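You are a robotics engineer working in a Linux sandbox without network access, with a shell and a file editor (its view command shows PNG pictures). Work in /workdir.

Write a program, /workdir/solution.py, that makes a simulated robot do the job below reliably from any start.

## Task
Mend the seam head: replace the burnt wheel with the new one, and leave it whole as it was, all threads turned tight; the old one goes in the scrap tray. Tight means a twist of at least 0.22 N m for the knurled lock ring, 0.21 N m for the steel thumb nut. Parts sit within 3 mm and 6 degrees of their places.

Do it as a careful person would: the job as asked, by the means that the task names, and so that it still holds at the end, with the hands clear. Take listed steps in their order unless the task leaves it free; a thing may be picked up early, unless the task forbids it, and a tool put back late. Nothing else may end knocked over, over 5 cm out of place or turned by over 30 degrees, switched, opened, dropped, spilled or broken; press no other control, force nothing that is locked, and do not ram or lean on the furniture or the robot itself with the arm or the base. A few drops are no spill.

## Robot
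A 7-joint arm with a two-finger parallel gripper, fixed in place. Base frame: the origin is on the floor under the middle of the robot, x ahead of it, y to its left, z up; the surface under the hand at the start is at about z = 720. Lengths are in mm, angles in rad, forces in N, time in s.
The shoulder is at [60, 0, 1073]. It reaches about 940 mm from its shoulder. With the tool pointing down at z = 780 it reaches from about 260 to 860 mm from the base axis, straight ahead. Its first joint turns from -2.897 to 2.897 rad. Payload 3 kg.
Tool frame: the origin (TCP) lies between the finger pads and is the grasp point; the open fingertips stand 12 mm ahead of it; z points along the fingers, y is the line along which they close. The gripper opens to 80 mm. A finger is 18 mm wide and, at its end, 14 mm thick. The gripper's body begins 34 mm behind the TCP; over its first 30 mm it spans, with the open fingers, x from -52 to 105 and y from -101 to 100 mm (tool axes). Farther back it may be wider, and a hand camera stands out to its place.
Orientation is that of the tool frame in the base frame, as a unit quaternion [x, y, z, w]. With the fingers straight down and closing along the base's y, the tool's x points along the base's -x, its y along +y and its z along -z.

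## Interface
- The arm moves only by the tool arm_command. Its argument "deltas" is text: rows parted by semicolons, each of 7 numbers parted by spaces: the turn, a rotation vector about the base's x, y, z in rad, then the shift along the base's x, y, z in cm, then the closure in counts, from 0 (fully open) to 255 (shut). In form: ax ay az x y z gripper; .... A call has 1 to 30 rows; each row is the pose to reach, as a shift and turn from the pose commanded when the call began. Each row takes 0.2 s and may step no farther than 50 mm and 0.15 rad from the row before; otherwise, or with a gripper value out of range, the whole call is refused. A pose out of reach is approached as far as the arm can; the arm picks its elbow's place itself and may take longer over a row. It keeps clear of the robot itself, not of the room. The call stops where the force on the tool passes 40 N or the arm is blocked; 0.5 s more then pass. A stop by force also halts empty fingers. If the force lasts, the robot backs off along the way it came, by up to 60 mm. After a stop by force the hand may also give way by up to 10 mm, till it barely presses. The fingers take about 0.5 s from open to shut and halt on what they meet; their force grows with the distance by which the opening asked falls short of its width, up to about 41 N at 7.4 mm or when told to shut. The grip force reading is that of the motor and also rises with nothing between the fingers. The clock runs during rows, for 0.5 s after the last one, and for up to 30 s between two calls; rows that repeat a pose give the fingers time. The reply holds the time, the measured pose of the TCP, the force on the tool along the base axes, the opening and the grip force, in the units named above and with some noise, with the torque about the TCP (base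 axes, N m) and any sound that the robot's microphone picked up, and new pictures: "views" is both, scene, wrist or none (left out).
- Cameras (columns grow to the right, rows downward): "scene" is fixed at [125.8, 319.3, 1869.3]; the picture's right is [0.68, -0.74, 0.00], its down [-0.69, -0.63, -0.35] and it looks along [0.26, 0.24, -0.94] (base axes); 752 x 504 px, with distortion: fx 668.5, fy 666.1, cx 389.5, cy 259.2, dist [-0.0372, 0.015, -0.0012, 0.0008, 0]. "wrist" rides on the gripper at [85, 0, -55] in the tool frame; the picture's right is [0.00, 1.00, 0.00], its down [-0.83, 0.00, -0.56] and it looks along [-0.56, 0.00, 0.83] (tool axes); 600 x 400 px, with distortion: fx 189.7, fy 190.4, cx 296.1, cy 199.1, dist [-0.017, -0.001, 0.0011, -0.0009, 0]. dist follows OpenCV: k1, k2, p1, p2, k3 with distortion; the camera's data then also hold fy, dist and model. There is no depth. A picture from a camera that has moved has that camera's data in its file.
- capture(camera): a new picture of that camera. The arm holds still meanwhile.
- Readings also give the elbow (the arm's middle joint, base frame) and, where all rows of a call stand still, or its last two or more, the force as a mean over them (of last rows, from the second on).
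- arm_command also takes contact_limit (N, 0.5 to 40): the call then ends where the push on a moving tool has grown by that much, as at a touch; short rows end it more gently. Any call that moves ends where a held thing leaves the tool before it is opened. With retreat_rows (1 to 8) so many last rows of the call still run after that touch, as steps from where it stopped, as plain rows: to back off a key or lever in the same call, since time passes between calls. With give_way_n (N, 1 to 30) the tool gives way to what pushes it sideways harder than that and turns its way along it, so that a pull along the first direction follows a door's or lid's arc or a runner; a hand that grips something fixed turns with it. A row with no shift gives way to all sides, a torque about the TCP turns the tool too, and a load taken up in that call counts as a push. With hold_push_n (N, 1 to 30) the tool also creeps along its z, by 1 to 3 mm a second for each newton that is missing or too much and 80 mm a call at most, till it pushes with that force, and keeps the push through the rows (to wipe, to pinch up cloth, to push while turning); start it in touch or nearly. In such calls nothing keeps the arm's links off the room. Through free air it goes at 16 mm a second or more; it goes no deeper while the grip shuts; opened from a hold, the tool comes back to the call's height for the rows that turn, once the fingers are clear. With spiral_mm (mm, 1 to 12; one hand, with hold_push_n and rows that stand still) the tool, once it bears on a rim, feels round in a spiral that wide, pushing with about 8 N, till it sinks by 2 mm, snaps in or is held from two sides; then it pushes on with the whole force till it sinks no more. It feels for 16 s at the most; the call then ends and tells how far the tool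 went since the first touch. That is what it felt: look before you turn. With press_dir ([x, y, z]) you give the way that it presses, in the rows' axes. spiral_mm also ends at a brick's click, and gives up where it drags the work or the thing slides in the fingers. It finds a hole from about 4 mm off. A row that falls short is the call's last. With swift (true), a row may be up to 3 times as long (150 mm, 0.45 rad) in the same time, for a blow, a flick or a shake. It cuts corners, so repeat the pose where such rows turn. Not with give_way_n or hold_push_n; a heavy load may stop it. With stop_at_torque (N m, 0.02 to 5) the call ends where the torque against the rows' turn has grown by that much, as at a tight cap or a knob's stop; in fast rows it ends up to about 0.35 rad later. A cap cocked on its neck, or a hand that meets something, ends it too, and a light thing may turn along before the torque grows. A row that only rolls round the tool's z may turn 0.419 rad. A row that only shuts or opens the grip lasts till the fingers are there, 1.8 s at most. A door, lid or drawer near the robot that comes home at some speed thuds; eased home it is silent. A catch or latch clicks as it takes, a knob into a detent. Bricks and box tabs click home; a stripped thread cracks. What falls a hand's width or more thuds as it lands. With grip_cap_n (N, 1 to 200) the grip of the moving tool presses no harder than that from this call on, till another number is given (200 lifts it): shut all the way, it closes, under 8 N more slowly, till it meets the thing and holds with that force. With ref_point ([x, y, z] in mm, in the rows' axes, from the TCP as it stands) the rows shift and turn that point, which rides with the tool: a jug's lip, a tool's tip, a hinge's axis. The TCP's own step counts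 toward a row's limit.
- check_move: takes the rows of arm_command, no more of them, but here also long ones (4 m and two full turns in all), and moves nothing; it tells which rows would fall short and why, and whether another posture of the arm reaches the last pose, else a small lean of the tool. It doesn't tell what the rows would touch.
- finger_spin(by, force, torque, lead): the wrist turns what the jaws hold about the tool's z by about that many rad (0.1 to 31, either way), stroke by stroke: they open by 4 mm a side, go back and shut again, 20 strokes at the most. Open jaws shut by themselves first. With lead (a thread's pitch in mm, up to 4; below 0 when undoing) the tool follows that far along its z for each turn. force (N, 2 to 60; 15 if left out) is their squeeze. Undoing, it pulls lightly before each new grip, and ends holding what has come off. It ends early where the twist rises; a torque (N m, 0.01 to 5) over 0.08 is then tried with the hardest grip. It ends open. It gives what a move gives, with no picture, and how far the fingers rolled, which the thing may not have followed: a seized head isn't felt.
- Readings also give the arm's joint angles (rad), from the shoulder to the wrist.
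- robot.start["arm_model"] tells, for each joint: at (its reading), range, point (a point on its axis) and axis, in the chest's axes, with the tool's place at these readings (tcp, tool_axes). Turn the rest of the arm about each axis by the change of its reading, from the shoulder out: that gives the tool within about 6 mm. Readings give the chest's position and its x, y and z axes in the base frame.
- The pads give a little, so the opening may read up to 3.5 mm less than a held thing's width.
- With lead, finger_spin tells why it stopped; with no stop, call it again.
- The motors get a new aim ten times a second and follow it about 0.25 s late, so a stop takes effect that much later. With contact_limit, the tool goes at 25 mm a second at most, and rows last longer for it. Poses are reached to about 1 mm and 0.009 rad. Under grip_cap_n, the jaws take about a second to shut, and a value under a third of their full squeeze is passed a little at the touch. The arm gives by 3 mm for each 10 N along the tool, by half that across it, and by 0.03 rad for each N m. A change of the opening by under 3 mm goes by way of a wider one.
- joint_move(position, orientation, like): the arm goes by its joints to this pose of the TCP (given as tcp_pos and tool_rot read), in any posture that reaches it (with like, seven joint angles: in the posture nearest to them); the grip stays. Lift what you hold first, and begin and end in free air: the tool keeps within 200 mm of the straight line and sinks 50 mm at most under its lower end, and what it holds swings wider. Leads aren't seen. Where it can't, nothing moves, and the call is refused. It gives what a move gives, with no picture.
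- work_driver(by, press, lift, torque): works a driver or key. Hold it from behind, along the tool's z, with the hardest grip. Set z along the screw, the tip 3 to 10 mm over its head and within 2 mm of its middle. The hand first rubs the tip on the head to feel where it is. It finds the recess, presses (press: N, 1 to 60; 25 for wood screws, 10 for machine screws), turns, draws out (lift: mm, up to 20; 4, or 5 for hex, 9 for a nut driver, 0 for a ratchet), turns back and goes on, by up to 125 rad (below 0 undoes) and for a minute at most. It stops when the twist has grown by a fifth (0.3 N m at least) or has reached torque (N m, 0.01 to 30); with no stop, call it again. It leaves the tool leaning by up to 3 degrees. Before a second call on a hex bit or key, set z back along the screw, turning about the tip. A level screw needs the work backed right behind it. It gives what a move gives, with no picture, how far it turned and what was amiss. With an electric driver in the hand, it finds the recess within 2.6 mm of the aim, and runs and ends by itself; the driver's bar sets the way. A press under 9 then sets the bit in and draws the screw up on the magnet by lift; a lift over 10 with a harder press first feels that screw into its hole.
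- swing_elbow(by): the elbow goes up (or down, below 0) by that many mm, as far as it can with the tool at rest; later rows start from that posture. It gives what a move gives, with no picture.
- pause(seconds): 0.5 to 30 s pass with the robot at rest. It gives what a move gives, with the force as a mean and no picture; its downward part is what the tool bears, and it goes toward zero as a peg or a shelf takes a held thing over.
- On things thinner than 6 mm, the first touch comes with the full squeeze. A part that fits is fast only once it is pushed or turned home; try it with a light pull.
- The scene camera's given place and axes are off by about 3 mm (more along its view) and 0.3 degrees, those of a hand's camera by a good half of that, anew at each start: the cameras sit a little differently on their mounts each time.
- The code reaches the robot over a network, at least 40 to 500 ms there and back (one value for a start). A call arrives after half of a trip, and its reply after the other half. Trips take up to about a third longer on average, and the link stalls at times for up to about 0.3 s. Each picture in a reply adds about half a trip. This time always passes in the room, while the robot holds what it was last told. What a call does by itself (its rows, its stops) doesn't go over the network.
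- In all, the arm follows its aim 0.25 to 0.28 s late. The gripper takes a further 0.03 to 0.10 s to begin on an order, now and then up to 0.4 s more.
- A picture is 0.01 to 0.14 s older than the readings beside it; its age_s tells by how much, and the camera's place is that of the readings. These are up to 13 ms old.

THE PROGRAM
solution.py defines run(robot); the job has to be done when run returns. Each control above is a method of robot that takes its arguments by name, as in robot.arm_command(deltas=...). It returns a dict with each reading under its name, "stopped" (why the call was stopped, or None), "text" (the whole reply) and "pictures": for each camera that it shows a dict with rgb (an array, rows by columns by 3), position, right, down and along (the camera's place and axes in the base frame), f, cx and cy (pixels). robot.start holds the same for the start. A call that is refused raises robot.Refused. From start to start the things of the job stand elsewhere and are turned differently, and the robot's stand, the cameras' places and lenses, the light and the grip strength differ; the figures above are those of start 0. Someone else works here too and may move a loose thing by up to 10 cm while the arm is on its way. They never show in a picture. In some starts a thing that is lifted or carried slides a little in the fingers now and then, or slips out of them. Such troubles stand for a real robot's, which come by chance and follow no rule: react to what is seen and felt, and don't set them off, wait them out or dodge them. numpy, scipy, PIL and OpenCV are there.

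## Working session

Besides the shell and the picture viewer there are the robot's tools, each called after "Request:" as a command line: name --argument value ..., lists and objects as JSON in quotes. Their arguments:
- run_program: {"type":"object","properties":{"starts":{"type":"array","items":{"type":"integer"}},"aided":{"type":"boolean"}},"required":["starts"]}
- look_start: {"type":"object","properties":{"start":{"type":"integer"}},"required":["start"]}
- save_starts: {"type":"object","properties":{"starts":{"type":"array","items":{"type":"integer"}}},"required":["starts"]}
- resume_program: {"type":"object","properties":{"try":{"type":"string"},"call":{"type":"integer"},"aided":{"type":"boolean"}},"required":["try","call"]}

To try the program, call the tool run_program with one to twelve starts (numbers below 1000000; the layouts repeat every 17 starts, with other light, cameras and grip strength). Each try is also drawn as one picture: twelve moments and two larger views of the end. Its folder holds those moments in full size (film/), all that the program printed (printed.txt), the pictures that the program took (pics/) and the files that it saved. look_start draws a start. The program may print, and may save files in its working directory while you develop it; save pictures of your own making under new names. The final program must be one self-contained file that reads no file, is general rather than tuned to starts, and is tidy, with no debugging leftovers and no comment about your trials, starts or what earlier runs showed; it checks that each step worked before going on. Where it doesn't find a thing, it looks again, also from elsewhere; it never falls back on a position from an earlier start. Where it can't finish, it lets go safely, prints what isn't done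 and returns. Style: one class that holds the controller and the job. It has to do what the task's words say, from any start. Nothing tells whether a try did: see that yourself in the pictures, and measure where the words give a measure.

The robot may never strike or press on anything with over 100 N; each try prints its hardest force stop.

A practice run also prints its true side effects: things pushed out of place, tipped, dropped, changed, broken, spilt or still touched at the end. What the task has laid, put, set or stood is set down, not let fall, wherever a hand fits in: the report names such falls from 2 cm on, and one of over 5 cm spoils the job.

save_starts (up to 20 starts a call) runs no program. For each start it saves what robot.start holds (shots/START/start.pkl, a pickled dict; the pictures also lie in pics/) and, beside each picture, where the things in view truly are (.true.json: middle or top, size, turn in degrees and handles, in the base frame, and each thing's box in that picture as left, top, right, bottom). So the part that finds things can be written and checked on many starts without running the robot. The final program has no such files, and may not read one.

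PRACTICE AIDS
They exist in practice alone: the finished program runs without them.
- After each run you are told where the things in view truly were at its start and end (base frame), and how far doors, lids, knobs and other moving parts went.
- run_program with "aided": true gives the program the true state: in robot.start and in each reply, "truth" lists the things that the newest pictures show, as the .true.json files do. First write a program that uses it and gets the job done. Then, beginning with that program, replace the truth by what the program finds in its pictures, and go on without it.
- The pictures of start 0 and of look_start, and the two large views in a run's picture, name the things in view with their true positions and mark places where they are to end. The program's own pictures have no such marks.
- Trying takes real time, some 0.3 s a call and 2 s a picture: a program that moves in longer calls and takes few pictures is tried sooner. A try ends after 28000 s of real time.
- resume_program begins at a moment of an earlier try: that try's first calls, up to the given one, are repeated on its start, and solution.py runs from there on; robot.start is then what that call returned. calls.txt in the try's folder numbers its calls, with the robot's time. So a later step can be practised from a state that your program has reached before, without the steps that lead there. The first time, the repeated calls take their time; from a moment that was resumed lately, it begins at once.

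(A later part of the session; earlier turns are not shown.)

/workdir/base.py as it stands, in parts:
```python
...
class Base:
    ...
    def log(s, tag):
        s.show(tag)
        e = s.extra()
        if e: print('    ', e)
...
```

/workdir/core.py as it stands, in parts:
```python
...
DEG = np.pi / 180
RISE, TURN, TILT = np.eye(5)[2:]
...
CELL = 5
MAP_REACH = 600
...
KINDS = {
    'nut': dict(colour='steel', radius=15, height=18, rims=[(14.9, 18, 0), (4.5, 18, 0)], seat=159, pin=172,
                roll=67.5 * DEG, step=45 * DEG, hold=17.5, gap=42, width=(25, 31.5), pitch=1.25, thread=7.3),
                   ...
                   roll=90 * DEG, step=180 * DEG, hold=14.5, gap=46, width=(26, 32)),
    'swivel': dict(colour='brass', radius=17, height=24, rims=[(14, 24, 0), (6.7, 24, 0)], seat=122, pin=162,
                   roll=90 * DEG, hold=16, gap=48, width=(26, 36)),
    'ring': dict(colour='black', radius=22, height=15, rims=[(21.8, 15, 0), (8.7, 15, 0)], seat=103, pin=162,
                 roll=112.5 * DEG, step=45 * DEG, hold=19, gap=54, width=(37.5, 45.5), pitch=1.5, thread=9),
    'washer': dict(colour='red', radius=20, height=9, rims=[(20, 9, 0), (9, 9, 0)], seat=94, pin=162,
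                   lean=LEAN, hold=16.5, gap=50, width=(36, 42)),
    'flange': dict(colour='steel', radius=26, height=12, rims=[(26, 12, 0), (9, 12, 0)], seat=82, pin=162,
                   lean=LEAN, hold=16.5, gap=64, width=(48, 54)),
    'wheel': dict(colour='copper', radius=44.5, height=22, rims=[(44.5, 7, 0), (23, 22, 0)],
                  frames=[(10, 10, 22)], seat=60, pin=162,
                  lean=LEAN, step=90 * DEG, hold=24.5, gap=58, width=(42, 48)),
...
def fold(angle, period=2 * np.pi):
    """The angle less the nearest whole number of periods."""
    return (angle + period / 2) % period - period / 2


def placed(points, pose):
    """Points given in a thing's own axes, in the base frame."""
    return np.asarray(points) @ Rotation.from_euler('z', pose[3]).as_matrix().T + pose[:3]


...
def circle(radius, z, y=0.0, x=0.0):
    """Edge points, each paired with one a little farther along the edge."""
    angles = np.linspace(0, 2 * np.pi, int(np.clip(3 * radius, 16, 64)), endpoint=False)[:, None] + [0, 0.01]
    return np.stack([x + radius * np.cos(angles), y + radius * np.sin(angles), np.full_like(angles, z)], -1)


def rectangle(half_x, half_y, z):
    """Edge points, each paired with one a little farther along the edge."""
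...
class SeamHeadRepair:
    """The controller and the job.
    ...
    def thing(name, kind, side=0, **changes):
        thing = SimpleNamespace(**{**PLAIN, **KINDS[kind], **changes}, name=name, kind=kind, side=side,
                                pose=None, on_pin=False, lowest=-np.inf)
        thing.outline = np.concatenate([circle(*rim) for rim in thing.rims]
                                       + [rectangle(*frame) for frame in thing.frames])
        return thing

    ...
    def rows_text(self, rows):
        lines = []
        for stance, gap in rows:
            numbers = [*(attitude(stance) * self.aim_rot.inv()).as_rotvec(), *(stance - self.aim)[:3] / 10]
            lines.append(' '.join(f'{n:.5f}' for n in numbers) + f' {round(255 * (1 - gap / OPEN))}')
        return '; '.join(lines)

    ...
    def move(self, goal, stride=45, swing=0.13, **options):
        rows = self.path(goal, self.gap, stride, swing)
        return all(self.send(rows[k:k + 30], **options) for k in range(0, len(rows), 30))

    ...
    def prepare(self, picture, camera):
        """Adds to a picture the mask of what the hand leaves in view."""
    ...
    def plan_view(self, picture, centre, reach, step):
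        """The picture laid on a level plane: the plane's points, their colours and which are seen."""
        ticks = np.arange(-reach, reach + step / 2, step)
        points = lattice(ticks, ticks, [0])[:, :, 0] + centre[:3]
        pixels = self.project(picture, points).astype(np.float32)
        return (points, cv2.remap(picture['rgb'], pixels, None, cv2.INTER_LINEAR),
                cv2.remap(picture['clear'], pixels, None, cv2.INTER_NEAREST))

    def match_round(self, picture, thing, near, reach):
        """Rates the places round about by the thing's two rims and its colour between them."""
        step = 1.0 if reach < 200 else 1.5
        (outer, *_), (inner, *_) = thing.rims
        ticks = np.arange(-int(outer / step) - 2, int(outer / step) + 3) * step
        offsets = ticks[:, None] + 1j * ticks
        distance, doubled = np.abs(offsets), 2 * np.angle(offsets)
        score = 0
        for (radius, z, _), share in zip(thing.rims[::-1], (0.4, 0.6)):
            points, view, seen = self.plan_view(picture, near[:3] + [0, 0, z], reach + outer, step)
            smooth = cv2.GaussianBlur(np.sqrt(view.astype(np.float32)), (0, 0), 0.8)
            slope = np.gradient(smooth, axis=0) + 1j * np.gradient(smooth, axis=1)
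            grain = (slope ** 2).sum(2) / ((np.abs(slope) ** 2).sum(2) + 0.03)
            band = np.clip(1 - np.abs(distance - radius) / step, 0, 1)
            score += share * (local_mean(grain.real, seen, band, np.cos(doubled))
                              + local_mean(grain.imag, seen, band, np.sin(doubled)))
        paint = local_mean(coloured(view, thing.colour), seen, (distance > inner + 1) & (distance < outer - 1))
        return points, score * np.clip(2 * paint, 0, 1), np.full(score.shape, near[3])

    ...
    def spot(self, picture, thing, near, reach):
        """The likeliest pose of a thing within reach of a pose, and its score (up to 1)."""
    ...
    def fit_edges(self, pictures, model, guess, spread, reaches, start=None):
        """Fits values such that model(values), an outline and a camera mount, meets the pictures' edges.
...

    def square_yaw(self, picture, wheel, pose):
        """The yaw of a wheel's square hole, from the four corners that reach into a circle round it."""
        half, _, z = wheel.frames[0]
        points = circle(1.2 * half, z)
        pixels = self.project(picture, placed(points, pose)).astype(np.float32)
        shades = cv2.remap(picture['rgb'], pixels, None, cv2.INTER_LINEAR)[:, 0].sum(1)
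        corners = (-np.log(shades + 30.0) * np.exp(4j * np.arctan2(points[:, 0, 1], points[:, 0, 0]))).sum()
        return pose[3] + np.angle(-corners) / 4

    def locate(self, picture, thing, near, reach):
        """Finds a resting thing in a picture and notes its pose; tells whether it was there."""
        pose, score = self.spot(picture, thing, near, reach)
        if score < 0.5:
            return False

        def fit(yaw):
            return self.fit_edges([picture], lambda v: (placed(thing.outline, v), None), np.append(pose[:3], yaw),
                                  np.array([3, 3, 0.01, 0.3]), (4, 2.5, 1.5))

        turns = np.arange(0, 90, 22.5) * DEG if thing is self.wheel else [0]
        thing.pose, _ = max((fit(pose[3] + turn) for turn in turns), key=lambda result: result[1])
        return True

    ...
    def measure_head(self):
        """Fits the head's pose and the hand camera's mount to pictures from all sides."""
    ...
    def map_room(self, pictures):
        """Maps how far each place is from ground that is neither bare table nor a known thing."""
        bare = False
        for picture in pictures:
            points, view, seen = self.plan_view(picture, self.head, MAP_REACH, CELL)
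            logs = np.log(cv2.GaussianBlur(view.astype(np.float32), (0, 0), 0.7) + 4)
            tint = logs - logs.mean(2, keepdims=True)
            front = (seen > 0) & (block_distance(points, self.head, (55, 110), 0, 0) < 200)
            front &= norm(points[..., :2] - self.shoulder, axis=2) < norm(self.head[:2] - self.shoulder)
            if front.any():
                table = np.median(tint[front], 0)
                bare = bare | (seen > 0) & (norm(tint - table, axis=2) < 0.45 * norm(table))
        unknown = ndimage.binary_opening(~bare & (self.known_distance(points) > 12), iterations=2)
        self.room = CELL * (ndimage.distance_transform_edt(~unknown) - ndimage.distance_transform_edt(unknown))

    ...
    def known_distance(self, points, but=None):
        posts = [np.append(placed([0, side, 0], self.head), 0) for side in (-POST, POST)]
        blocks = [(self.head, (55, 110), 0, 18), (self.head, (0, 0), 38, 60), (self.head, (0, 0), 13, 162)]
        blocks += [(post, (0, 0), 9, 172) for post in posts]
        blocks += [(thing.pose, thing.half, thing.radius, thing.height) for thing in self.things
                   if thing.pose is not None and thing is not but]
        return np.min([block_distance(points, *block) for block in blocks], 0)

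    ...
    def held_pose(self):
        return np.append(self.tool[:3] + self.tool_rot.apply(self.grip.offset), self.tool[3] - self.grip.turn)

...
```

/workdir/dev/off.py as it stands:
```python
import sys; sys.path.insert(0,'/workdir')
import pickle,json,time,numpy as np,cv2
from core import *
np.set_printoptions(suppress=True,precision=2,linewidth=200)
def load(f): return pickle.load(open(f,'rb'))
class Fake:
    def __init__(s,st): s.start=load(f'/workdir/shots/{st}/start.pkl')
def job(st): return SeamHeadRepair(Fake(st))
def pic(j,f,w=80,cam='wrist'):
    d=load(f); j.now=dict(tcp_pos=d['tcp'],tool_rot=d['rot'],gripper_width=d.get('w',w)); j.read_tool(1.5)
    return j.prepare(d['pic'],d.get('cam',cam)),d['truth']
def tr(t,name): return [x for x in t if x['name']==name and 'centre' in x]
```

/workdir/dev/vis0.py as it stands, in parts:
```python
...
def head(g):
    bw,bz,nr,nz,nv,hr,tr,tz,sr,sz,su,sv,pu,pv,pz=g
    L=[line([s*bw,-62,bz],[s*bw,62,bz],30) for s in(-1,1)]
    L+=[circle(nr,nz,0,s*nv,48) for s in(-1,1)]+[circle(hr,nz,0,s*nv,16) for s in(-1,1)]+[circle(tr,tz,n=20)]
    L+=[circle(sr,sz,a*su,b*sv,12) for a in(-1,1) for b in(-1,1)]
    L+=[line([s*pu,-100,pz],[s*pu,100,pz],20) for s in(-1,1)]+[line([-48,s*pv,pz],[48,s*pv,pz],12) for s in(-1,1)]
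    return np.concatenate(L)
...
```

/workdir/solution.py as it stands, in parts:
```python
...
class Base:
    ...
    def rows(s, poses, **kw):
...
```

View /workdir/pics/a.png

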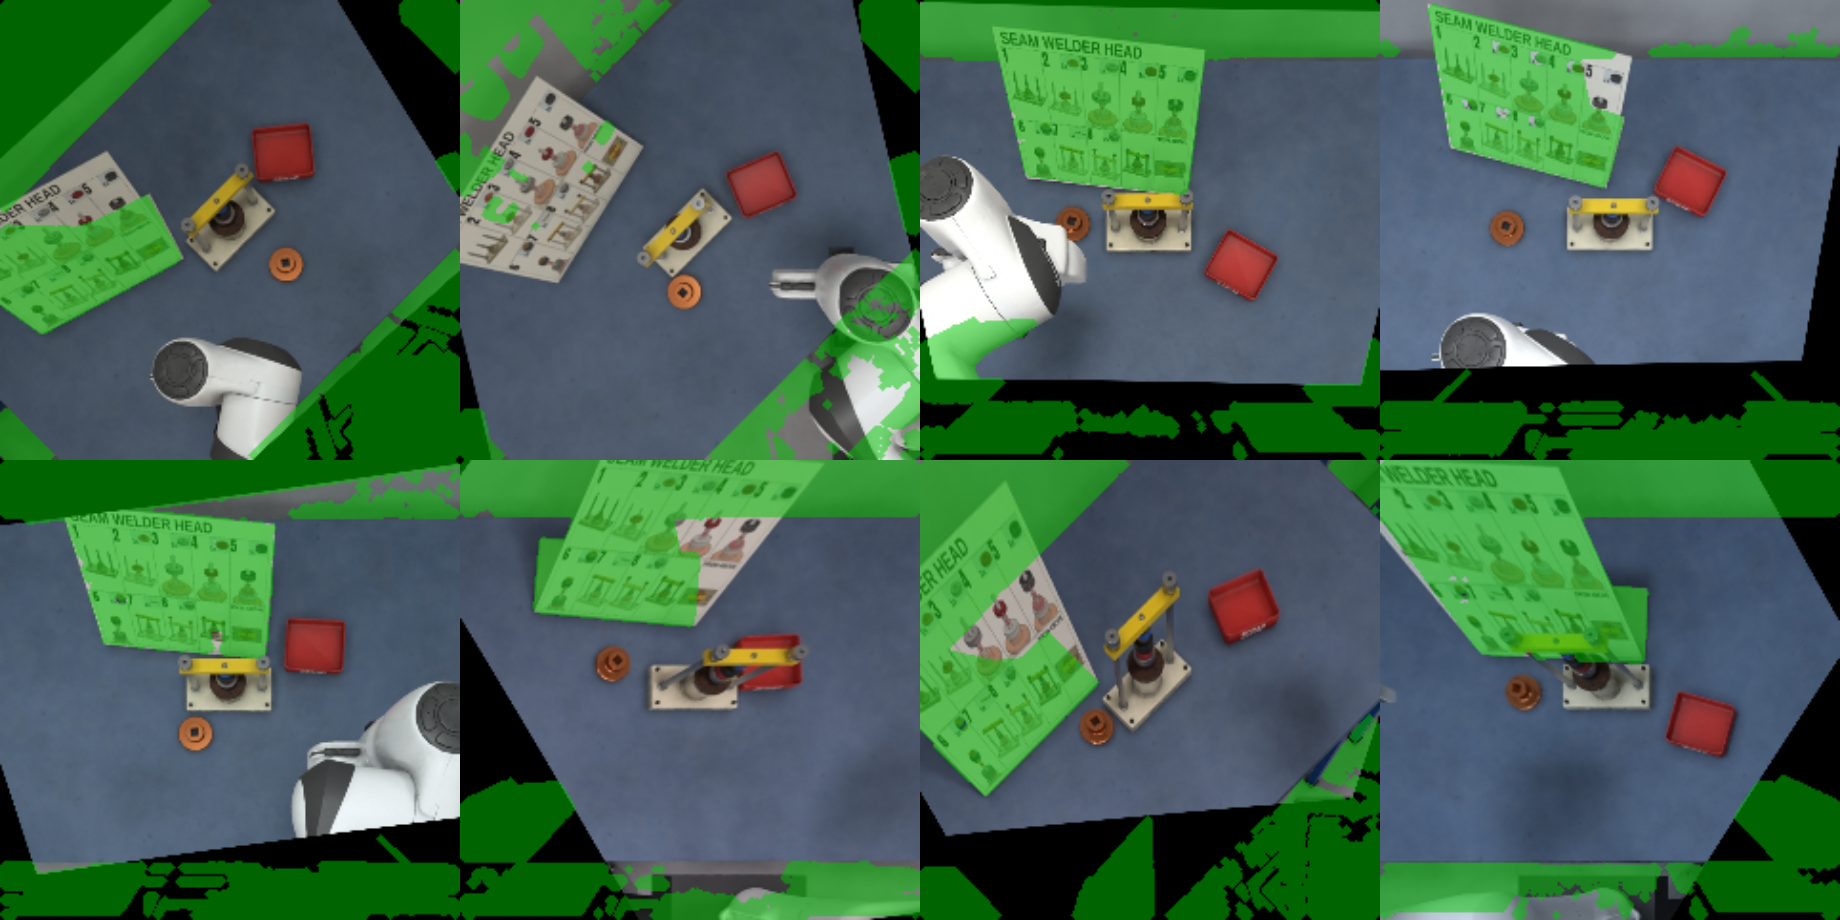

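```bash
cd /workdir && python3 - <<'E'
import re
s=open('core.py').read()
a=s.index("        bare = False\n"); b=s.index("        unknown = ndimage.binary_opening")
s=s[:a]+'''        bare, usual = False, None
        for picture in pictures:
            points, view, seen = self.plan_view(picture, self.head, MAP_REACH, CELL)
            logs = np.log(cv2.GaussianBlur(view.astype(np.float32), (0, 0), 0.7) + 4)
            tint = logs - logs.mean(2, keepdims=True)
            near = (seen > 0) & (norm(points - self.head[:3], axis=2) < 320)
            if usual is None:
                front = norm(points[..., :2] - self.shoulder, axis=2) < norm(self.head[:2] - self.shoulder)
                usual = np.median(tint[near & front], 0)
            alike = near & (norm(tint - usual, axis=2) < 0.6 * norm(usual))
            if alike.any():
                bare = bare | (seen > 0) & (norm(tint - np.median(tint[alike], 0), axis=2) < 0.35 * norm(usual))
'''+s[b:]
a=s.index("    def square_yaw"); b=s.index("    def locate")
s=s[:a]+s[b:]
open('core.py','w').write(s)
E
python3 dev/t2.py | grep -v grasp | cut -c1-20; cat > dev/t3.py <<'E'
from off import *
j=job(7)
P=[pic(j,f'runs/002_start7/{k}.pkl')[0] for k in ('top1000','top930','nut930','nut930b','side1','side2')]
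it=iter(P[1:]); j.head=np.array([700,50,720,0.]); j.find_bridge=lambda:P[0]; j.roll=lambda s:0; j.jaws=lambda g:0; j.look=lambda c=0:next(it)
j.measure_head(); print(j.head,j.mount[:3],j.mount[3:]/DEG)
fl,wa,ri,sw,br,n1,n2=j.stack
for f,th,nm in [('011_start7/new_look',j.wheel,'new wheel'),('011_start7/new_look2',j.wheel,'new wheel'),('002_start7/wheel',j.wheel,'new wheel'),('011_start7/flange_look',fl,'clamp flange'),('011_start7/washer_look',wa,'fibre washer'),('011_start7/ring_look',ri,'knurled lock ring'),('009_start7/ring_table',ri,'knurled lock ring'),('013_start7/sw_look',sw,'water swivel'),('013_start7/br_look',br,'bearing bridge'),('013_start7/nut_look',n1,'steel thumb nut'),('010_start7/washer_3',wa,'fibre washer'),('010_start7/flange_3',fl,'clamp flange'),('010_start7/burnt_3',j.burnt,'burnt wheel'),('010_start7/burnt_3',j.tray,'scrap tray')]:
    p,t=pic(j,f'runs/{f}.pkl'); T=tr(t,nm)
    if not T: print(f,'no truth'); continue
    T=min(T,key=lambda x:norm(x['centre'][:2]-j.tool[:2]))
    near=np.array([*T['centre'][:2],T['foot_top_z'][0]+j.head[2]-720,0])+[3,4,0,0]
    pose,sc=j.spot(p,th,near,130)
    pts,S,_=(j.match_round if th.radius else j.match_block)(p,th,near,130)
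    other=S[np.all([norm(pts[...,:2]-x['centre'][:2],axis=2)>12 for x in tr(t,nm)],0)].max()
    ok=j.locate(p,th,near,130)
    print(f,round(sc,2),'other',round(other,2),pose[:2]-T['centre'][:2],ok and th.pose[:2]-T['centre'][:2],ok and round(fold(th.pose[3]/DEG-T['yaw'],90),1),end=' ')
    if ok and th.radius:
        g=np.array([r[0] for r in th.rims]+[10,th.rims[0][1]])
        def m(v): return placed(np.concatenate([circle(v[4],v[7])[:30 if 0 else None][:0]]+[circle(r[0],0)*[v[4+i]/r[0],v[4+i]/r[0],1]+[0,0,v[7] if i==0 else r[1]] for i,r in enumerate(th.rims)]+[rectangle(10,10,22)*[v[6]/10,v[6]/10,1] for _ in th.frames]),v),None
        v,sh=j.fit_edges([p],m,np.r_[th.pose,g],np.array([3,3,.01,.3,2,2,2,2 if th.frames else .01]),(4,3,2,1.5)); print(v[4:],round(sh,2))
    else: print()
    th.pose=None
E
python3 dev/t3.py
```

```text
0 [-4.12 -7.12] -1.3
1 [-4.12 -7.12] -1.3
2 [-4.12 -4.12] 1.7 
3 [-7.12 -1.12] -1.3
5 [-7.12 -1.12] -1.3
6 [-7.12 -1.12] 1.7 
10 [-4.12 -1.12] 1.7
15 [-4.12 -1.12] -1.
[699.52  50.9  722.48  -0.  ] [-0.27 -2.34 -2.28] [0.11 0.09 0.08]
011_start7/new_look 0.78 other 0.38 [-3.5 -0.5] [-2.54 -0.31] -1.2 [45.51 23.3  10.38  5.52] 0.87
011_start7/new_look2 0.84 other 0.33 [ 0.5 -3.5] [-1.08 -3.02] -2.2 [43.27 22.6  10.27  7.36] 0.98
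002_start7/wheel 0.91 other 0.46 [-1.5  1.5] [-1.35  1.01] -1.7 [44.98 22.88 10.34  6.24] 0.98
011_start7/flange_look 0.95 other 0.4 [-1. -3.] [-1.3  -2.57] -20.1 [25.78  9.33 10.   12.  ] 0.99
011_start7/washer_look 0.95 other 0.22 [-2. -3.] [-1.92 -2.97] -7.6 [19.73  9.13 10.    9.  ] 0.99
011_start7/ring_look 0.84 other 0.36 [-1.8 -0.8] [-2.55 -1.44] -22.2 [22.05  9.31 10.   15.  ] 0.94
009_start7/ring_table 0.84 other 0.38 [-1.8 -1.8] [-2.11 -1.58] -22.2 [22.12  9.2  10.   15.  ] 0.98
013_start7/sw_look 0.98 other 0.61 [-2. -2.] [-2.21 -1.81] -7.5 [13.78  7.05 10.   24.  ] 1.0
013_start7/br_look 0.97 other 0.88 [-3.12 -2.12] [-2.04 -0.88] -0.3 
013_start7/nut_look 0.98 other 0.37 [-1.9 -1.9] [-1.56 -2.06] -28.0 [14.8   4.72 10.   18.  ] 1.0
010_start7/washer_3 0.95 other 0.16 [-2. -3.] [-1.51 -2.94] -6.3 [19.75  9.18 10.    9.  ] 0.97
010_start7/flange_3 0.96 other 0.42 [-1. -2.] [-1.21 -2.37] -19.9 [25.76  9.29 10.   12.  ] 0.92
010_start7/burnt_3 0.72 other 0.32 [-0.5 -2.5] [-0.68 -2.95] 4.4 [44.96 22.73 10.46  6.31] 0.87
010_start7/burnt_3 0.71 other 0.66 [-1.25 -3.25] [-2.02 -2.17] -0.4 
```

View /workdir/pics/a.png

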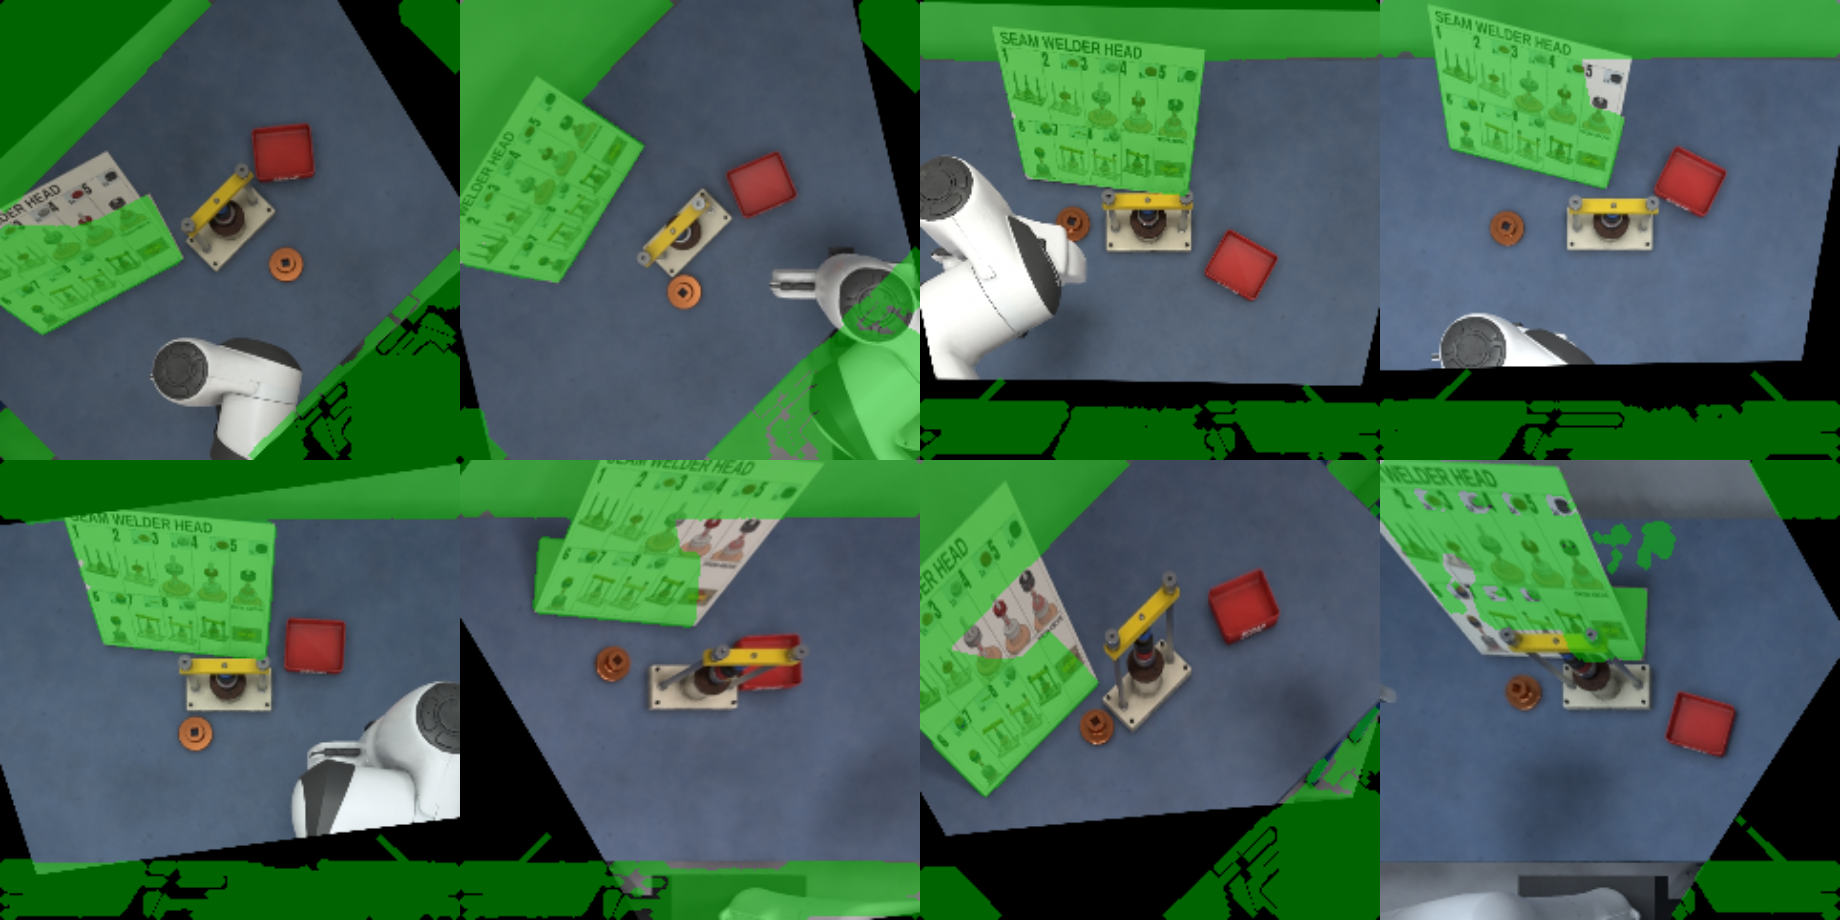

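```bash
cd /workdir && python3 - <<'E'
s=open('core.py').read()
def rep(a,b):
    global s
    assert s.count(a)==1,a
    s=s.replace(a,b)
rep("""            alike = near & (norm(tint - usual, axis=2) < 0.6 * norm(usual))
""","""            alike = near & (tint @ usual > 0.6 * usual @ usual)
""")
rep("""        unknown = ndimage.binary_opening(~bare & (self.known_distance(points) > 12), iterations=2)
""","""        unknown = ~ndimage.binary_opening(bare) & (self.known_distance(points) > 12)
        unknown = ndimage.binary_opening(unknown, iterations=2)
""")
rep("rims=[(14.9, 18, 0), (4.5, 18, 0)]","rims=[(14.85, 18, 0), (4.7, 18, 0)]")
rep("rims=[(14, 24, 0), (6.7, 24, 0)]","rims=[(13.85, 24, 0), (7, 24, 0)]")
rep("rims=[(21.8, 15, 0), (8.7, 15, 0)]","rims=[(21.9, 15, 0), (9.2, 15, 0)]")
rep("rims=[(20, 9, 0), (9, 9, 0)]","rims=[(19.9, 9, 0), (9.2, 9, 0)]")
rep("rims=[(26, 12, 0), (9, 12, 0)]","rims=[(25.9, 12, 0), (9.3, 12, 0)]")
rep("rims=[(44.5, 7, 0), (23, 22, 0)]","rims=[(44.5, 6.5, 0), (22.9, 22, 0)]")
rep("frames=[(10, 10, 22)]","frames=[(10.3, 10.3, 22)]")
rep("(0.4, 0.6)","(0.3, 0.7)")
rep("        if score < 0.5:\n            return False","        if score < (0.6 if thing.radius else 0.5):\n            return False")
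rep("np.array([3, 3, 0.01, 0.3])","np.array([3, 3, 0.01, 0.3 if thing.frames else 1e-4])")
open('core.py','w').write(s)
E
cat > devwrap.py <<'E'


# ======== development logging ========
import pickle, traceback, time
np.set_printoptions(suppress=True, precision=2, linewidth=200)
class Dev(SeamHeadRepair):
    def __init__(s, robot):
        s.f = open('log.txt', 'w', buffering=1); s.n = 0; s.calls = 0; s.truth = None
        for nm in ('arm_command', 'capture', 'check_move', 'joint_move', 'pause', 'swing_elbow'):
            def wrap(fn):
                def g(**k):
                    r = fn(**k); s.calls += 1; return r
                return g
            setattr(s, '_' + nm, wrap(getattr(robot, nm)))
        super().__init__(SimpleNamespace(start=robot.start, Refused=robot.Refused, **{nm: getattr(s, '_' + nm) for nm in ('arm_command', 'capture', 'check_move', 'joint_move', 'pause', 'swing_elbow')}))
    def L(s, *a): print(*a, file=s.f)
    def who(s): return '/'.join(f.name for f in traceback.extract_stack()[:-2] if hasattr(SeamHeadRepair, f.name) and f.name not in ('run', 'mend', 'carry', 'move', 'send'))[-38:]
    def send(s, rows, **o):
        try: return super().send(rows, **o)
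        except s.robot.Refused as e: s.L('REFUSED', e); raise
        finally:
            n = s.now; e = s.tool - rows[-1][0]
            std = ('clock','tcp_pos','tool_rot','contact_force','torque','gripper_width','finger_force','joint angles','elbow','chest position','chest axes',"joints allow a turn about the tool's z of",'mean force')
            ex = [l[:(42 if 'as was asked' in l or 'amount asked' in l else 260)] for l in n['text'].split('\n') if l.split(':')[0] not in std and 'stops so far' not in l]
            s.L(s.calls, n['clock'], s.who(), np.round(s.tool * [1, 1, 1, 1 / DEG, 1 / DEG], 1), 'e', np.round(e * [1, 1, 1, 1 / DEG, 1 / DEG], 1), 'F', n['contact_force'], 'Tz', n['torque'][2], 'w', n['gripper_width'], n['finger_force'], *ex, *(['q', n['joint angles']] if 'travel' in s.who() else []))
    def in_reach(s, *a):
        r = super().in_reach(*a)
        if not r: s.L('   not in reach', a[-1])
        return r
    def look(s, camera='wrist'):
        r = s.robot.capture(camera=camera); s.n += 1; s.truth = r.get('truth')
        pickle.dump(dict(pic=r['pictures'][camera], tcp=s.now['tcp_pos'], rot=s.now['tool_rot'], w=s.now['gripper_width'], cam=camera, truth=s.truth, state=s.state()), open(f'p{s.n:02d}.pkl', 'wb'))
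        cv2.imwrite(f'p{s.n:02d}.png', r['pictures'][camera]['rgb'][:, :, ::-1])
        s.L('   PIC', s.n, camera, s.who())
        return s.prepare(r['pictures'][camera], camera)
    def true(s, th, p):
        T = [x for x in s.truth or [] if 'centre' in x and x['name'].split()[-2:] == th.name.split()[-2:]]
        if not T: return ''
        T = min(T, key=lambda x: norm(x['centre'][:2] - p[:2]))
        return f"err {p[:3] + [0, 0, th.height / 2] - T['centre']} yaw {fold(p[3] / DEG - T['yaw'], 90):.1f} tilt {T['tilt']}"
    def locate(s, pic, th, *a, **k):
        r = super().locate(pic, th, *a, **k)
        s.L('   LOCATE', th.name, r, th.pose, s.true(th, th.pose) if r else '')
        return r
    def spot(s, *a, **k):
        r = super().spot(*a, **k); s.L('   spot', r[0], round(float(r[1]), 2)); return r
    def see_grip(s, part):
        r = super().see_grip(part); s.L('   GRIP', part.name, r, s.grip, s.true(part, s.held_pose())); return r
    def survey(s):
        super().survey(); s.L('HEAD', s.head, s.head[3] / DEG, s.mount[:3], s.mount[3:] / DEG, s.true(s.bridge, s.bridge.pose))
    def state(s):
        return {k: v for k, v in s.__dict__.items() if k not in ('f', 'robot', 'now', 'n', 'truth') and k[0] != '_'}
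    def carry(s, part, deliver):
        s.L('=====', part.name, deliver.__name__, 'call', s.calls, 't', s.now['clock'], time.strftime('%X'))
        pickle.dump(s.state(), open(f'state{s.calls}.pkl', 'wb'))
        super().carry(part, deliver)

def run(robot):
    global print
    d = Dev(robot)
    real = print
    def both(*a, **k):
        real(*a, **k)
        if 'file' not in k: real('!!!', *a, file=d.f)
    globals()['print'] = both
    d.run()
E
sed -i 's/^    global print$//; s/real = print/import builtins; real = builtins.print/' devwrap.py
cat core.py devwrap.py > solution.py
```

```text
(no output)
```

Request:
run_program --starts '[2]' --aided true

```text
start 2: the program crashed; ended at 134 s after 72 calls; force stops 0; side effects: bridge nut is still touched; picture: runs/017_start2/film.png
truly, at the start (base frame, mm): new wheel middle [667.0, 198.0, 731.0], turned 162.0 degrees; clamp flange middle [650.0, 0.0, 808.0], turned -90.0 degrees; fibre washer middle [650.0, 0.0, 818.0], turned -90.0 degrees; water swivel middle [650.0, 0.0, 854.0], turned -90.0 degrees; bearing bridge middle [650.0, 0.0, 873.0], turned -90.0 degrees; knurled lock ring middle [650.0, 0.0, 831.0], turned -90.0 degrees; steel thumb nut middle [650.0, 85.0, 888.0], turned -90.0 degrees; steel thumb nut middle [650.0, -85.0, 888.0], turned -90.0 degrees; burnt wheel middle [650.0, 0.0, 791.0], turned -90.0 degrees; scrap tray top [555.0, -237.0, 724.0], turned -119.0 degrees
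truly, at the end (base frame, mm): new wheel middle [667.0, 198.0, 731.0], turned 162.0 degrees; clamp flange middle [650.0, 0.0, 808.0], turned -90.0 degrees; fibre washer middle [650.0, 0.0, 818.0], turned -90.0 degrees; water swivel middle [650.0, 0.0, 854.0], turned -90.0 degrees; bearing bridge middle [650.0, 0.0, 873.0], turned -90.0 degrees; knurled lock ring middle [650.0, 0.0, 831.0], turned -90.0 degrees; steel thumb nut middle [650.0, 85.0, 888.0], turned -90.0 degrees; steel thumb nut middle [651.0, -84.0, 932.0], turned 0.0 degrees; burnt wheel middle [650.0, 0.0, 791.0], turned -90.0 degrees; scrap tray top [555.0, -237.0, 724.0], turned -119.0 degrees; scrap tray middle [555.0, -237.0, 732.0], turned -119.0 degrees; leaflet middle [859.0, 99.0, 853.0], turned -96.0 degrees
Traceback (most recent call last):
  File "solution.py", line 927, in run
    d.run()
    ~~~~~^^
  File "solution.py", line 854, in run
    self.mend()
    ~~~~~~~~~^^
  File "solution.py", line 846, in mend
    self.carry(part, self.park)
    ~~~~~~~~~~^^^^^^^^^^^^^^^^^
  File "solution.py", line 917, in carry
    super().carry(part, deliver)
    ~~~~~~~~~~~~~^^^^^^^^^^^^^^^
  File "solution.py", line 835, in carry
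    deliver(part)
    ~~~~~~~^^^^^^
  File "solution.py", line 692, in park
    room = np.min([self.clearance(footprint + spots[:, None], part) - 15,
ValueError: setting an array element with a sequence. The requested array has an inhomogeneous shape after 2 dimensions. The detected shape was (3, 360) + inhomogeneous part.
```

```bash
cd /workdir; grep -E "=====|!!!|HEAD|LOCATE|GRIP|REFUSED|not in reach" runs/017_start2/log.txt | cut -c1-280
```

```text
REFUSED row 1 steps farther than a row can; nothing moved
REFUSED row 1 steps farther than a row can; nothing moved
   LOCATE new wheel True [667.11 196.89 720.63   1.26] err [ 0.11 -1.11  0.63] yaw 0.0 tilt 0
   LOCATE scrap tray True [ 556.1  -235.14  720.63    1.05] err [1.1  1.86 1.13] yaw -0.6 tilt 0
HEAD [650.76  -0.23 720.63   0.  ] 0.0009753967805328179 [ 2.96 -1.27  1.36] [-0.14  0.11  0.1 ] err [ 0.76 -0.23  0.63] yaw 0.0 tilt 0
===== right thumb nut park call 20 t 27.7 17:05:41
   not in reach [650.76 -85.23 897.13  -1.18   0.  ]
   not in reach [650.76 -85.23 897.13  -1.18   0.  ]
```

```bash
cd /workdir; cut -c1-250 runs/017_start2/log.txt | sed 's/  */ /g' | sed -n '1,42p;72,100p'
```

```text
1 0.9 survey/survey/jaws [ 403. 188.9 1101.6 0. 0. ] e [0.1 0. 0. 0. 0. ] F [-0.3, 0.2, -0.9] Tz 0.0 w 79.9 0.0
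 spot [642.65 3.21 867. -0.02] 0.71
3 7.5 asure_head/find_bridge/lookouts/travel [ 599.3 1.9 1011.1 0. 0.1] e [-3.4 -1.1 1.1 -0.3 0.1] F [0.7, 0.8, -0.8] Tz -0.01 w 79.9 0.1 q [0.297, 0.045, -0.295, 2.178, 0.017, 0.922, -0.009]
 PIC 1 wrist ad/find_bridge/lookouts/look_past_load
 spot [646.53 -4.91 867. -0.02] 0.73
REFUSED row 1 steps farther than a row can; nothing moved
4 7.5 survey/survey/measure_head/roll [ 599.3 1.9 1011.1 0. 0.1] e [-47.2 6.8 61.1 81.2 0.1] F [0.7, 0.8, -0.8] Tz -0.01 w 79.9 0.1
5 12.1 survey/survey/measure_head/roll [646.1 -5.4 949.8 -81.5 0. ] e [-0.4 -0.5 -0.2 -0.3 0. ] F [0.3, 0.2, 0.5] Tz 0.0 w 79.9 0.0
6 13.2 survey/survey/measure_head/jaws [646. -5.6 950.1 -81.2 0. ] e [-0.5 -0.7 0.1 -0.1 0. ] F [0.0, -0.3, 1.2] Tz 0.0 w 79.9 0.0
 PIC 2 wrist survey/survey/measure_head
8 15.4 survey/survey/measure_head/roll [646.1 -5.3 950.2 -0.7 0.1] e [-0.4 -0.4 0.2 0.5 0.1] F [-0.6, -0.8, 0.1] Tz 0.01 w 79.9 0.0
9 16.5 survey/survey/measure_head/jaws [646.3 -5.1 950.1 -1.1 0.1] e [-0.2 -0.2 0.1 0. 0.1] F [0.3, -0.2, -0.1] Tz 0.02 w 79.9 0.1
 PIC 3 wrist survey/survey/measure_head
11 18.7 survey/survey/measure_head/roll [646.3 -4.9 949.8 89.4 -0.2] e [-0.2 0. -0.2 0.5 -0.2] F [0.0, -0.2, -0.2] Tz -0.02 w 79.9 0.0
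12 19.8 survey/survey/measure_head/jaws [646.5 -4.6 949.9 88.8 -0.2] e [-0. 0.3 -0.1 -0.1 -0.2] F [-0.3, -0.3, -0.7] Tz 0.0 w 79.9 0.0
 PIC 4 wrist survey/survey/measure_head
14 22.2 survey/survey/measure_head/roll [646.8 -4.7 950. 179.2 -0.1] e [ 0.3 0.2 0. 0.4 -0.1] F [0.0, -1.2, -0.5] Tz 0.0 w 79.9 0.0
15 23.3 survey/survey/measure_head/jaws [646.7 -4.6 950. 179. -0.1] e [ 0.2 0.3 0. 0.1 -0.1] F [-0.5, -0.7, 0.4] Tz 0.02 w 79.9 0.1
 PIC 5 wrist survey/survey/measure_head
REFUSED row 1 steps farther than a row can; nothing moved
16 23.3 survey/survey/measure_head/roll [646.7 -4.6 950. 179. -0.1] e [ 40.2 -0.5 0. 0.1 -45.1] F [-0.5, -0.7, 0.4] Tz 0.02 w 79.9 0.1
17 26.6 survey/survey/measure_head/roll [607. -4.7 951. 178.6 45.2] e [ 0.5 -0.6 1. -0.3 0.2] F [0.2, -1.1, 0.5] Tz -0.02 w 79.9 0.2
18 27.7 survey/survey/measure_head/jaws [607.2 -4.9 950.8 178.5 45.2] e [ 0.7 -0.8 0.8 -0.3 0.2] F [-0.2, -0.1, -0.6] Tz 0.02 w 79.9 0.0
 PIC 6 wrist survey/survey/measure_head
 PIC 7 scene survey/survey
 spot [666.26 196.77 720.63 0. ] 0.88
 LOCATE new wheel True [667.11 196.89 720.63 1.26] err [ 0.11 -1.11 0.63] yaw 0.0 tilt 0
 spot [ 554.52 -234.48 720.63 1.05] 0.93
 LOCATE scrap tray True [ 556.1 -235.14 720.63 1.05] err [1.1 1.86 1.13] yaw -0.6 tilt 0
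HEAD [650.76 -0.23 720.63 0. ] 0.0009753967805328179 [ 2.96 -1.27 1.36] [-0.14 0.11 0.1 ] err [ 0.76 -0.23 0.63] yaw 0.0 tilt 0
===== right thumb nut park call 20 t 27.7 17:05:41
21 34.6 take_off/jaws [607.2 -4.9 950.8 178.5 45.2] e [ 0.7 -0.8 0.8 -0.3 0.2] F [-0.2, 0.1, -0.7] Tz 0.02 w 42.0 0.1
 not in reach [650.76 -85.23 897.13 -1.18 0. ]
 not in reach [650.76 -85.23 897.13 -1.18 0. ]
24 42.3 take_off/travel [645. -75.2 941.3 -38.7 5.3] e [-0.6 0.5 -0.4 -0.2 -0. ] F [-0.4, 0.1, 0.5] Tz 0.0 w 42.0 0.0 q [1.021, 1.229, -1.548, 1.883, 1.237, 1.538, -0.162]
25 44.1 take_off/travel [651. -85.7 939.9 -67.4 0.1] e [ 0.2 -0.5 -0.7 0.1 0.1] F [-0.4, 0.8, -0.9] Tz -0.03 w 42.0 0.0 q [1.047, 1.29, -1.574, 1.923, 1.309, 1.48, 0.311]
26 45.1 take_off/travel [650.9 -84.4 924.4 -67.6 0.1] e [ 0.1 0.8 -1.2 -0.1 0.1] F [0.1, -0.5, 0.2] Tz 0.02 w 42.0 0.1 q [1.045, 1.299, -1.546, 1.93, 1.326, 1.456, 0.312]
27 46.2 take_off/close_on/jaws [651. -84.3 924.7 -67.6 0.1] e [ 0.2 0.9 -0.9 -0.1 0.1] F [0.6, 0.7, -0.7] Tz 0.01 w 42.0 0.1
28 47.5 take_off/close_on/lower [651.2 -86.5 918.9 -67.6 -0. ] e [ 0.4 -1.3 1.3 -0.1 -0. ] F [-0.5, -0.1, 0.1] Tz 0.03 w 42.0 0.1
29 49.6 take_off/close_on/lower [650.6 -84. 897.5 -67.6 -0. ] e [-0.2 1.2 0.4 -0.1 -0. ] F [0.3, -0.1, 0.1] Tz 0.0 w 42.0 0.0
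30 51.0 take_off/close_on/jaws [649.5 -84.4 897.6 -67.6 -0.1] e [-1.3 0.8 0.5 -0.1 -0.1] F [-2.6, -0.3, 0.8] Tz -0.01 w 27.3 34.1
31 53.9 take_off/unscrew/wind/roll [650.6 -85.2 898.4 157.5 0.1] e [-0.2 0. 0.5 0. 0.1] F [-5.0, -1.1, 0.9] Tz -0.04 w 27.3 33.2
61 117.8 take_off/unscrew/regrip/roll [650.2 -84.8 903.3 -67.7 0.1] e [-0.6 0.4 -0.1 -0.2 0.1] F [0.8, -0.7, -0.4] Tz 0.01 w 42.6 0.1
62 119.1 take_off/unscrew/regrip/jaws [649.9 -84.8 903.1 -67.3 0.2] e [-0.9 0.4 -0.3 0.2 0.2] F [-1.7, 0.2, 0.1] Tz -0.02 w 27.7 34.6
63 122.0 take_off/unscrew/wind/roll [650.3 -85.2 903.9 157.6 0.1] e [-0.5 0. -0.3 0.1 0.1] F [-0.3, 0.5, 0.8] Tz 0.03 w 27.7 33.6
64 123.2 take_off/unscrew/regrip/jaws [650.3 -85.2 903.9 157.6 0.1] e [-0.5 0. -0.3 0.1 0.1] F [-0.5, 0.3, 0.8] Tz 0.01 w 42.4 0.0
65 126.1 take_off/unscrew/regrip/roll [651. -84.2 904.3 -67.8 -0.1] e [ 0.2 1. 0.1 -0.3 -0.1] F [0.1, -1.6, -0.7] Tz 0.02 w 42.4 0.2
66 127.4 take_off/unscrew/regrip/jaws [650.1 -85. 904.1 -67.3 -0. ] e [-0.7 0.2 -0.1 0.2 -0. ] F [-2.7, 0.2, 0.1] Tz 0.0 w 27.3 33.7
67 130.4 take_off/unscrew/wind/roll [650.5 -85.3 904.6 157.7 -0.1] e [-0.3 -0.1 0.2 0.2 -0.1] F [-0.4, 0.3, -0.7] Tz -0.02 w 27.3 34.1
68 131.7 take_off/unscrew/comes_off [650.4 -85.1 908.2 157.7 -0.1] e [-0.4 0.1 -0.2 0.2 -0.1] F [0.0, -0.3, -0.6] Tz 0.0 w 27.3 34.2
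69 132.8 take_off/lift [650.3 -84.2 914.9 157.7 -0.1] e [-0.5 1. -0.6 0.2 -0.1] F [-0.1, 0.7, -1.2] Tz 0.01 w 27.3 33.7
70 134.0 take_off/lift/rise [651.3 -83.9 941.8 157.7 -0.1] e [ 0.5 1.3 1.2 0.2 -0.1] F [-0.2, -0.6, -0.7] Tz -0.01 w 27.3 33.9
```

```bash
cd /workdir && cat > s3.py <<'E'

def run(robot):
    np.set_printoptions(suppress=True, precision=2, linewidth=200)
    j=SeamHeadRepair(robot); j.head=np.array([650,0,720,0.]); rng=np.random.default_rng(0)
    def xy(v): return np.array([v[0],v[1],0,0,0])
    j.move(np.array([650,0,960,180*DEG,0]))
    for rows in ([j.aim-2*TURN,j.aim-4*TURN],[j.aim-k*0.4*TURN for k in range(11)]):
        print(robot.check_move(deltas=j.rows_text([(r,80) for r in rows]))['text'])
    print(robot.check_move(deltas='0 0 -2 0 0 0 0; 0 0 -4 0 0 0 0')['text'])
    j.move(np.array([650,0,960,90*DEG,0]))
    print(j.now['elbow'],j.now['joint angles']); r=robot.swing_elbow(by=200); print(r['text'])
    for mode in ('plain','slow','dither','gain1','gain.5'):
        E=[]
        for k in range(7):
            g=np.array([650+rng.uniform(-40,60),rng.uniform(-80,80),950,rng.uniform(1,2),0])
            j.move(g+20*RISE); e=[j.tool-g]; c=g.copy()
            if mode=='plain': j.move(g,stride=5)
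            if mode=='slow': j.send([(g+20*0.7**k*RISE,80) for k in range(1,12)]+[(g,80)]*3)
            if mode=='dither': j.send([(g+20*0.6**k*RISE+3*0.8**k*(xy([np.cos(k*1.57),np.sin(k*1.57)])+0.005*np.cos(k*1.57)*TURN),80) for k in range(1,14)]+[(g,80)]*2)
            if mode[:4]=='gain':
                j.move(g,stride=5)
                for i in range(4):
                    e.append(j.tool-g); c=c-(j.tool-g)*float(mode[4:]); j.move(c)
            e.append(j.tool-g)
            j.move(c-3*RISE,stride=1); e.append(j.tool-g+3*RISE)
            E.append(e)
        E=np.array(E)
        print(mode,'xy rms',np.sqrt((E[...,:2]**2).sum(2).mean(0)),'z',np.sqrt((E[...,2]**2).mean(0)),'yaw',np.sqrt((E[...,3]**2).mean(0))/DEG,'mean',E[:,-1,:3].mean(0))
        if mode[:4]=='gain': print(E[:3,:,:2].reshape(3,-1))
E
cat core.py s3.py > solution.py
```

```text
(no output)
```

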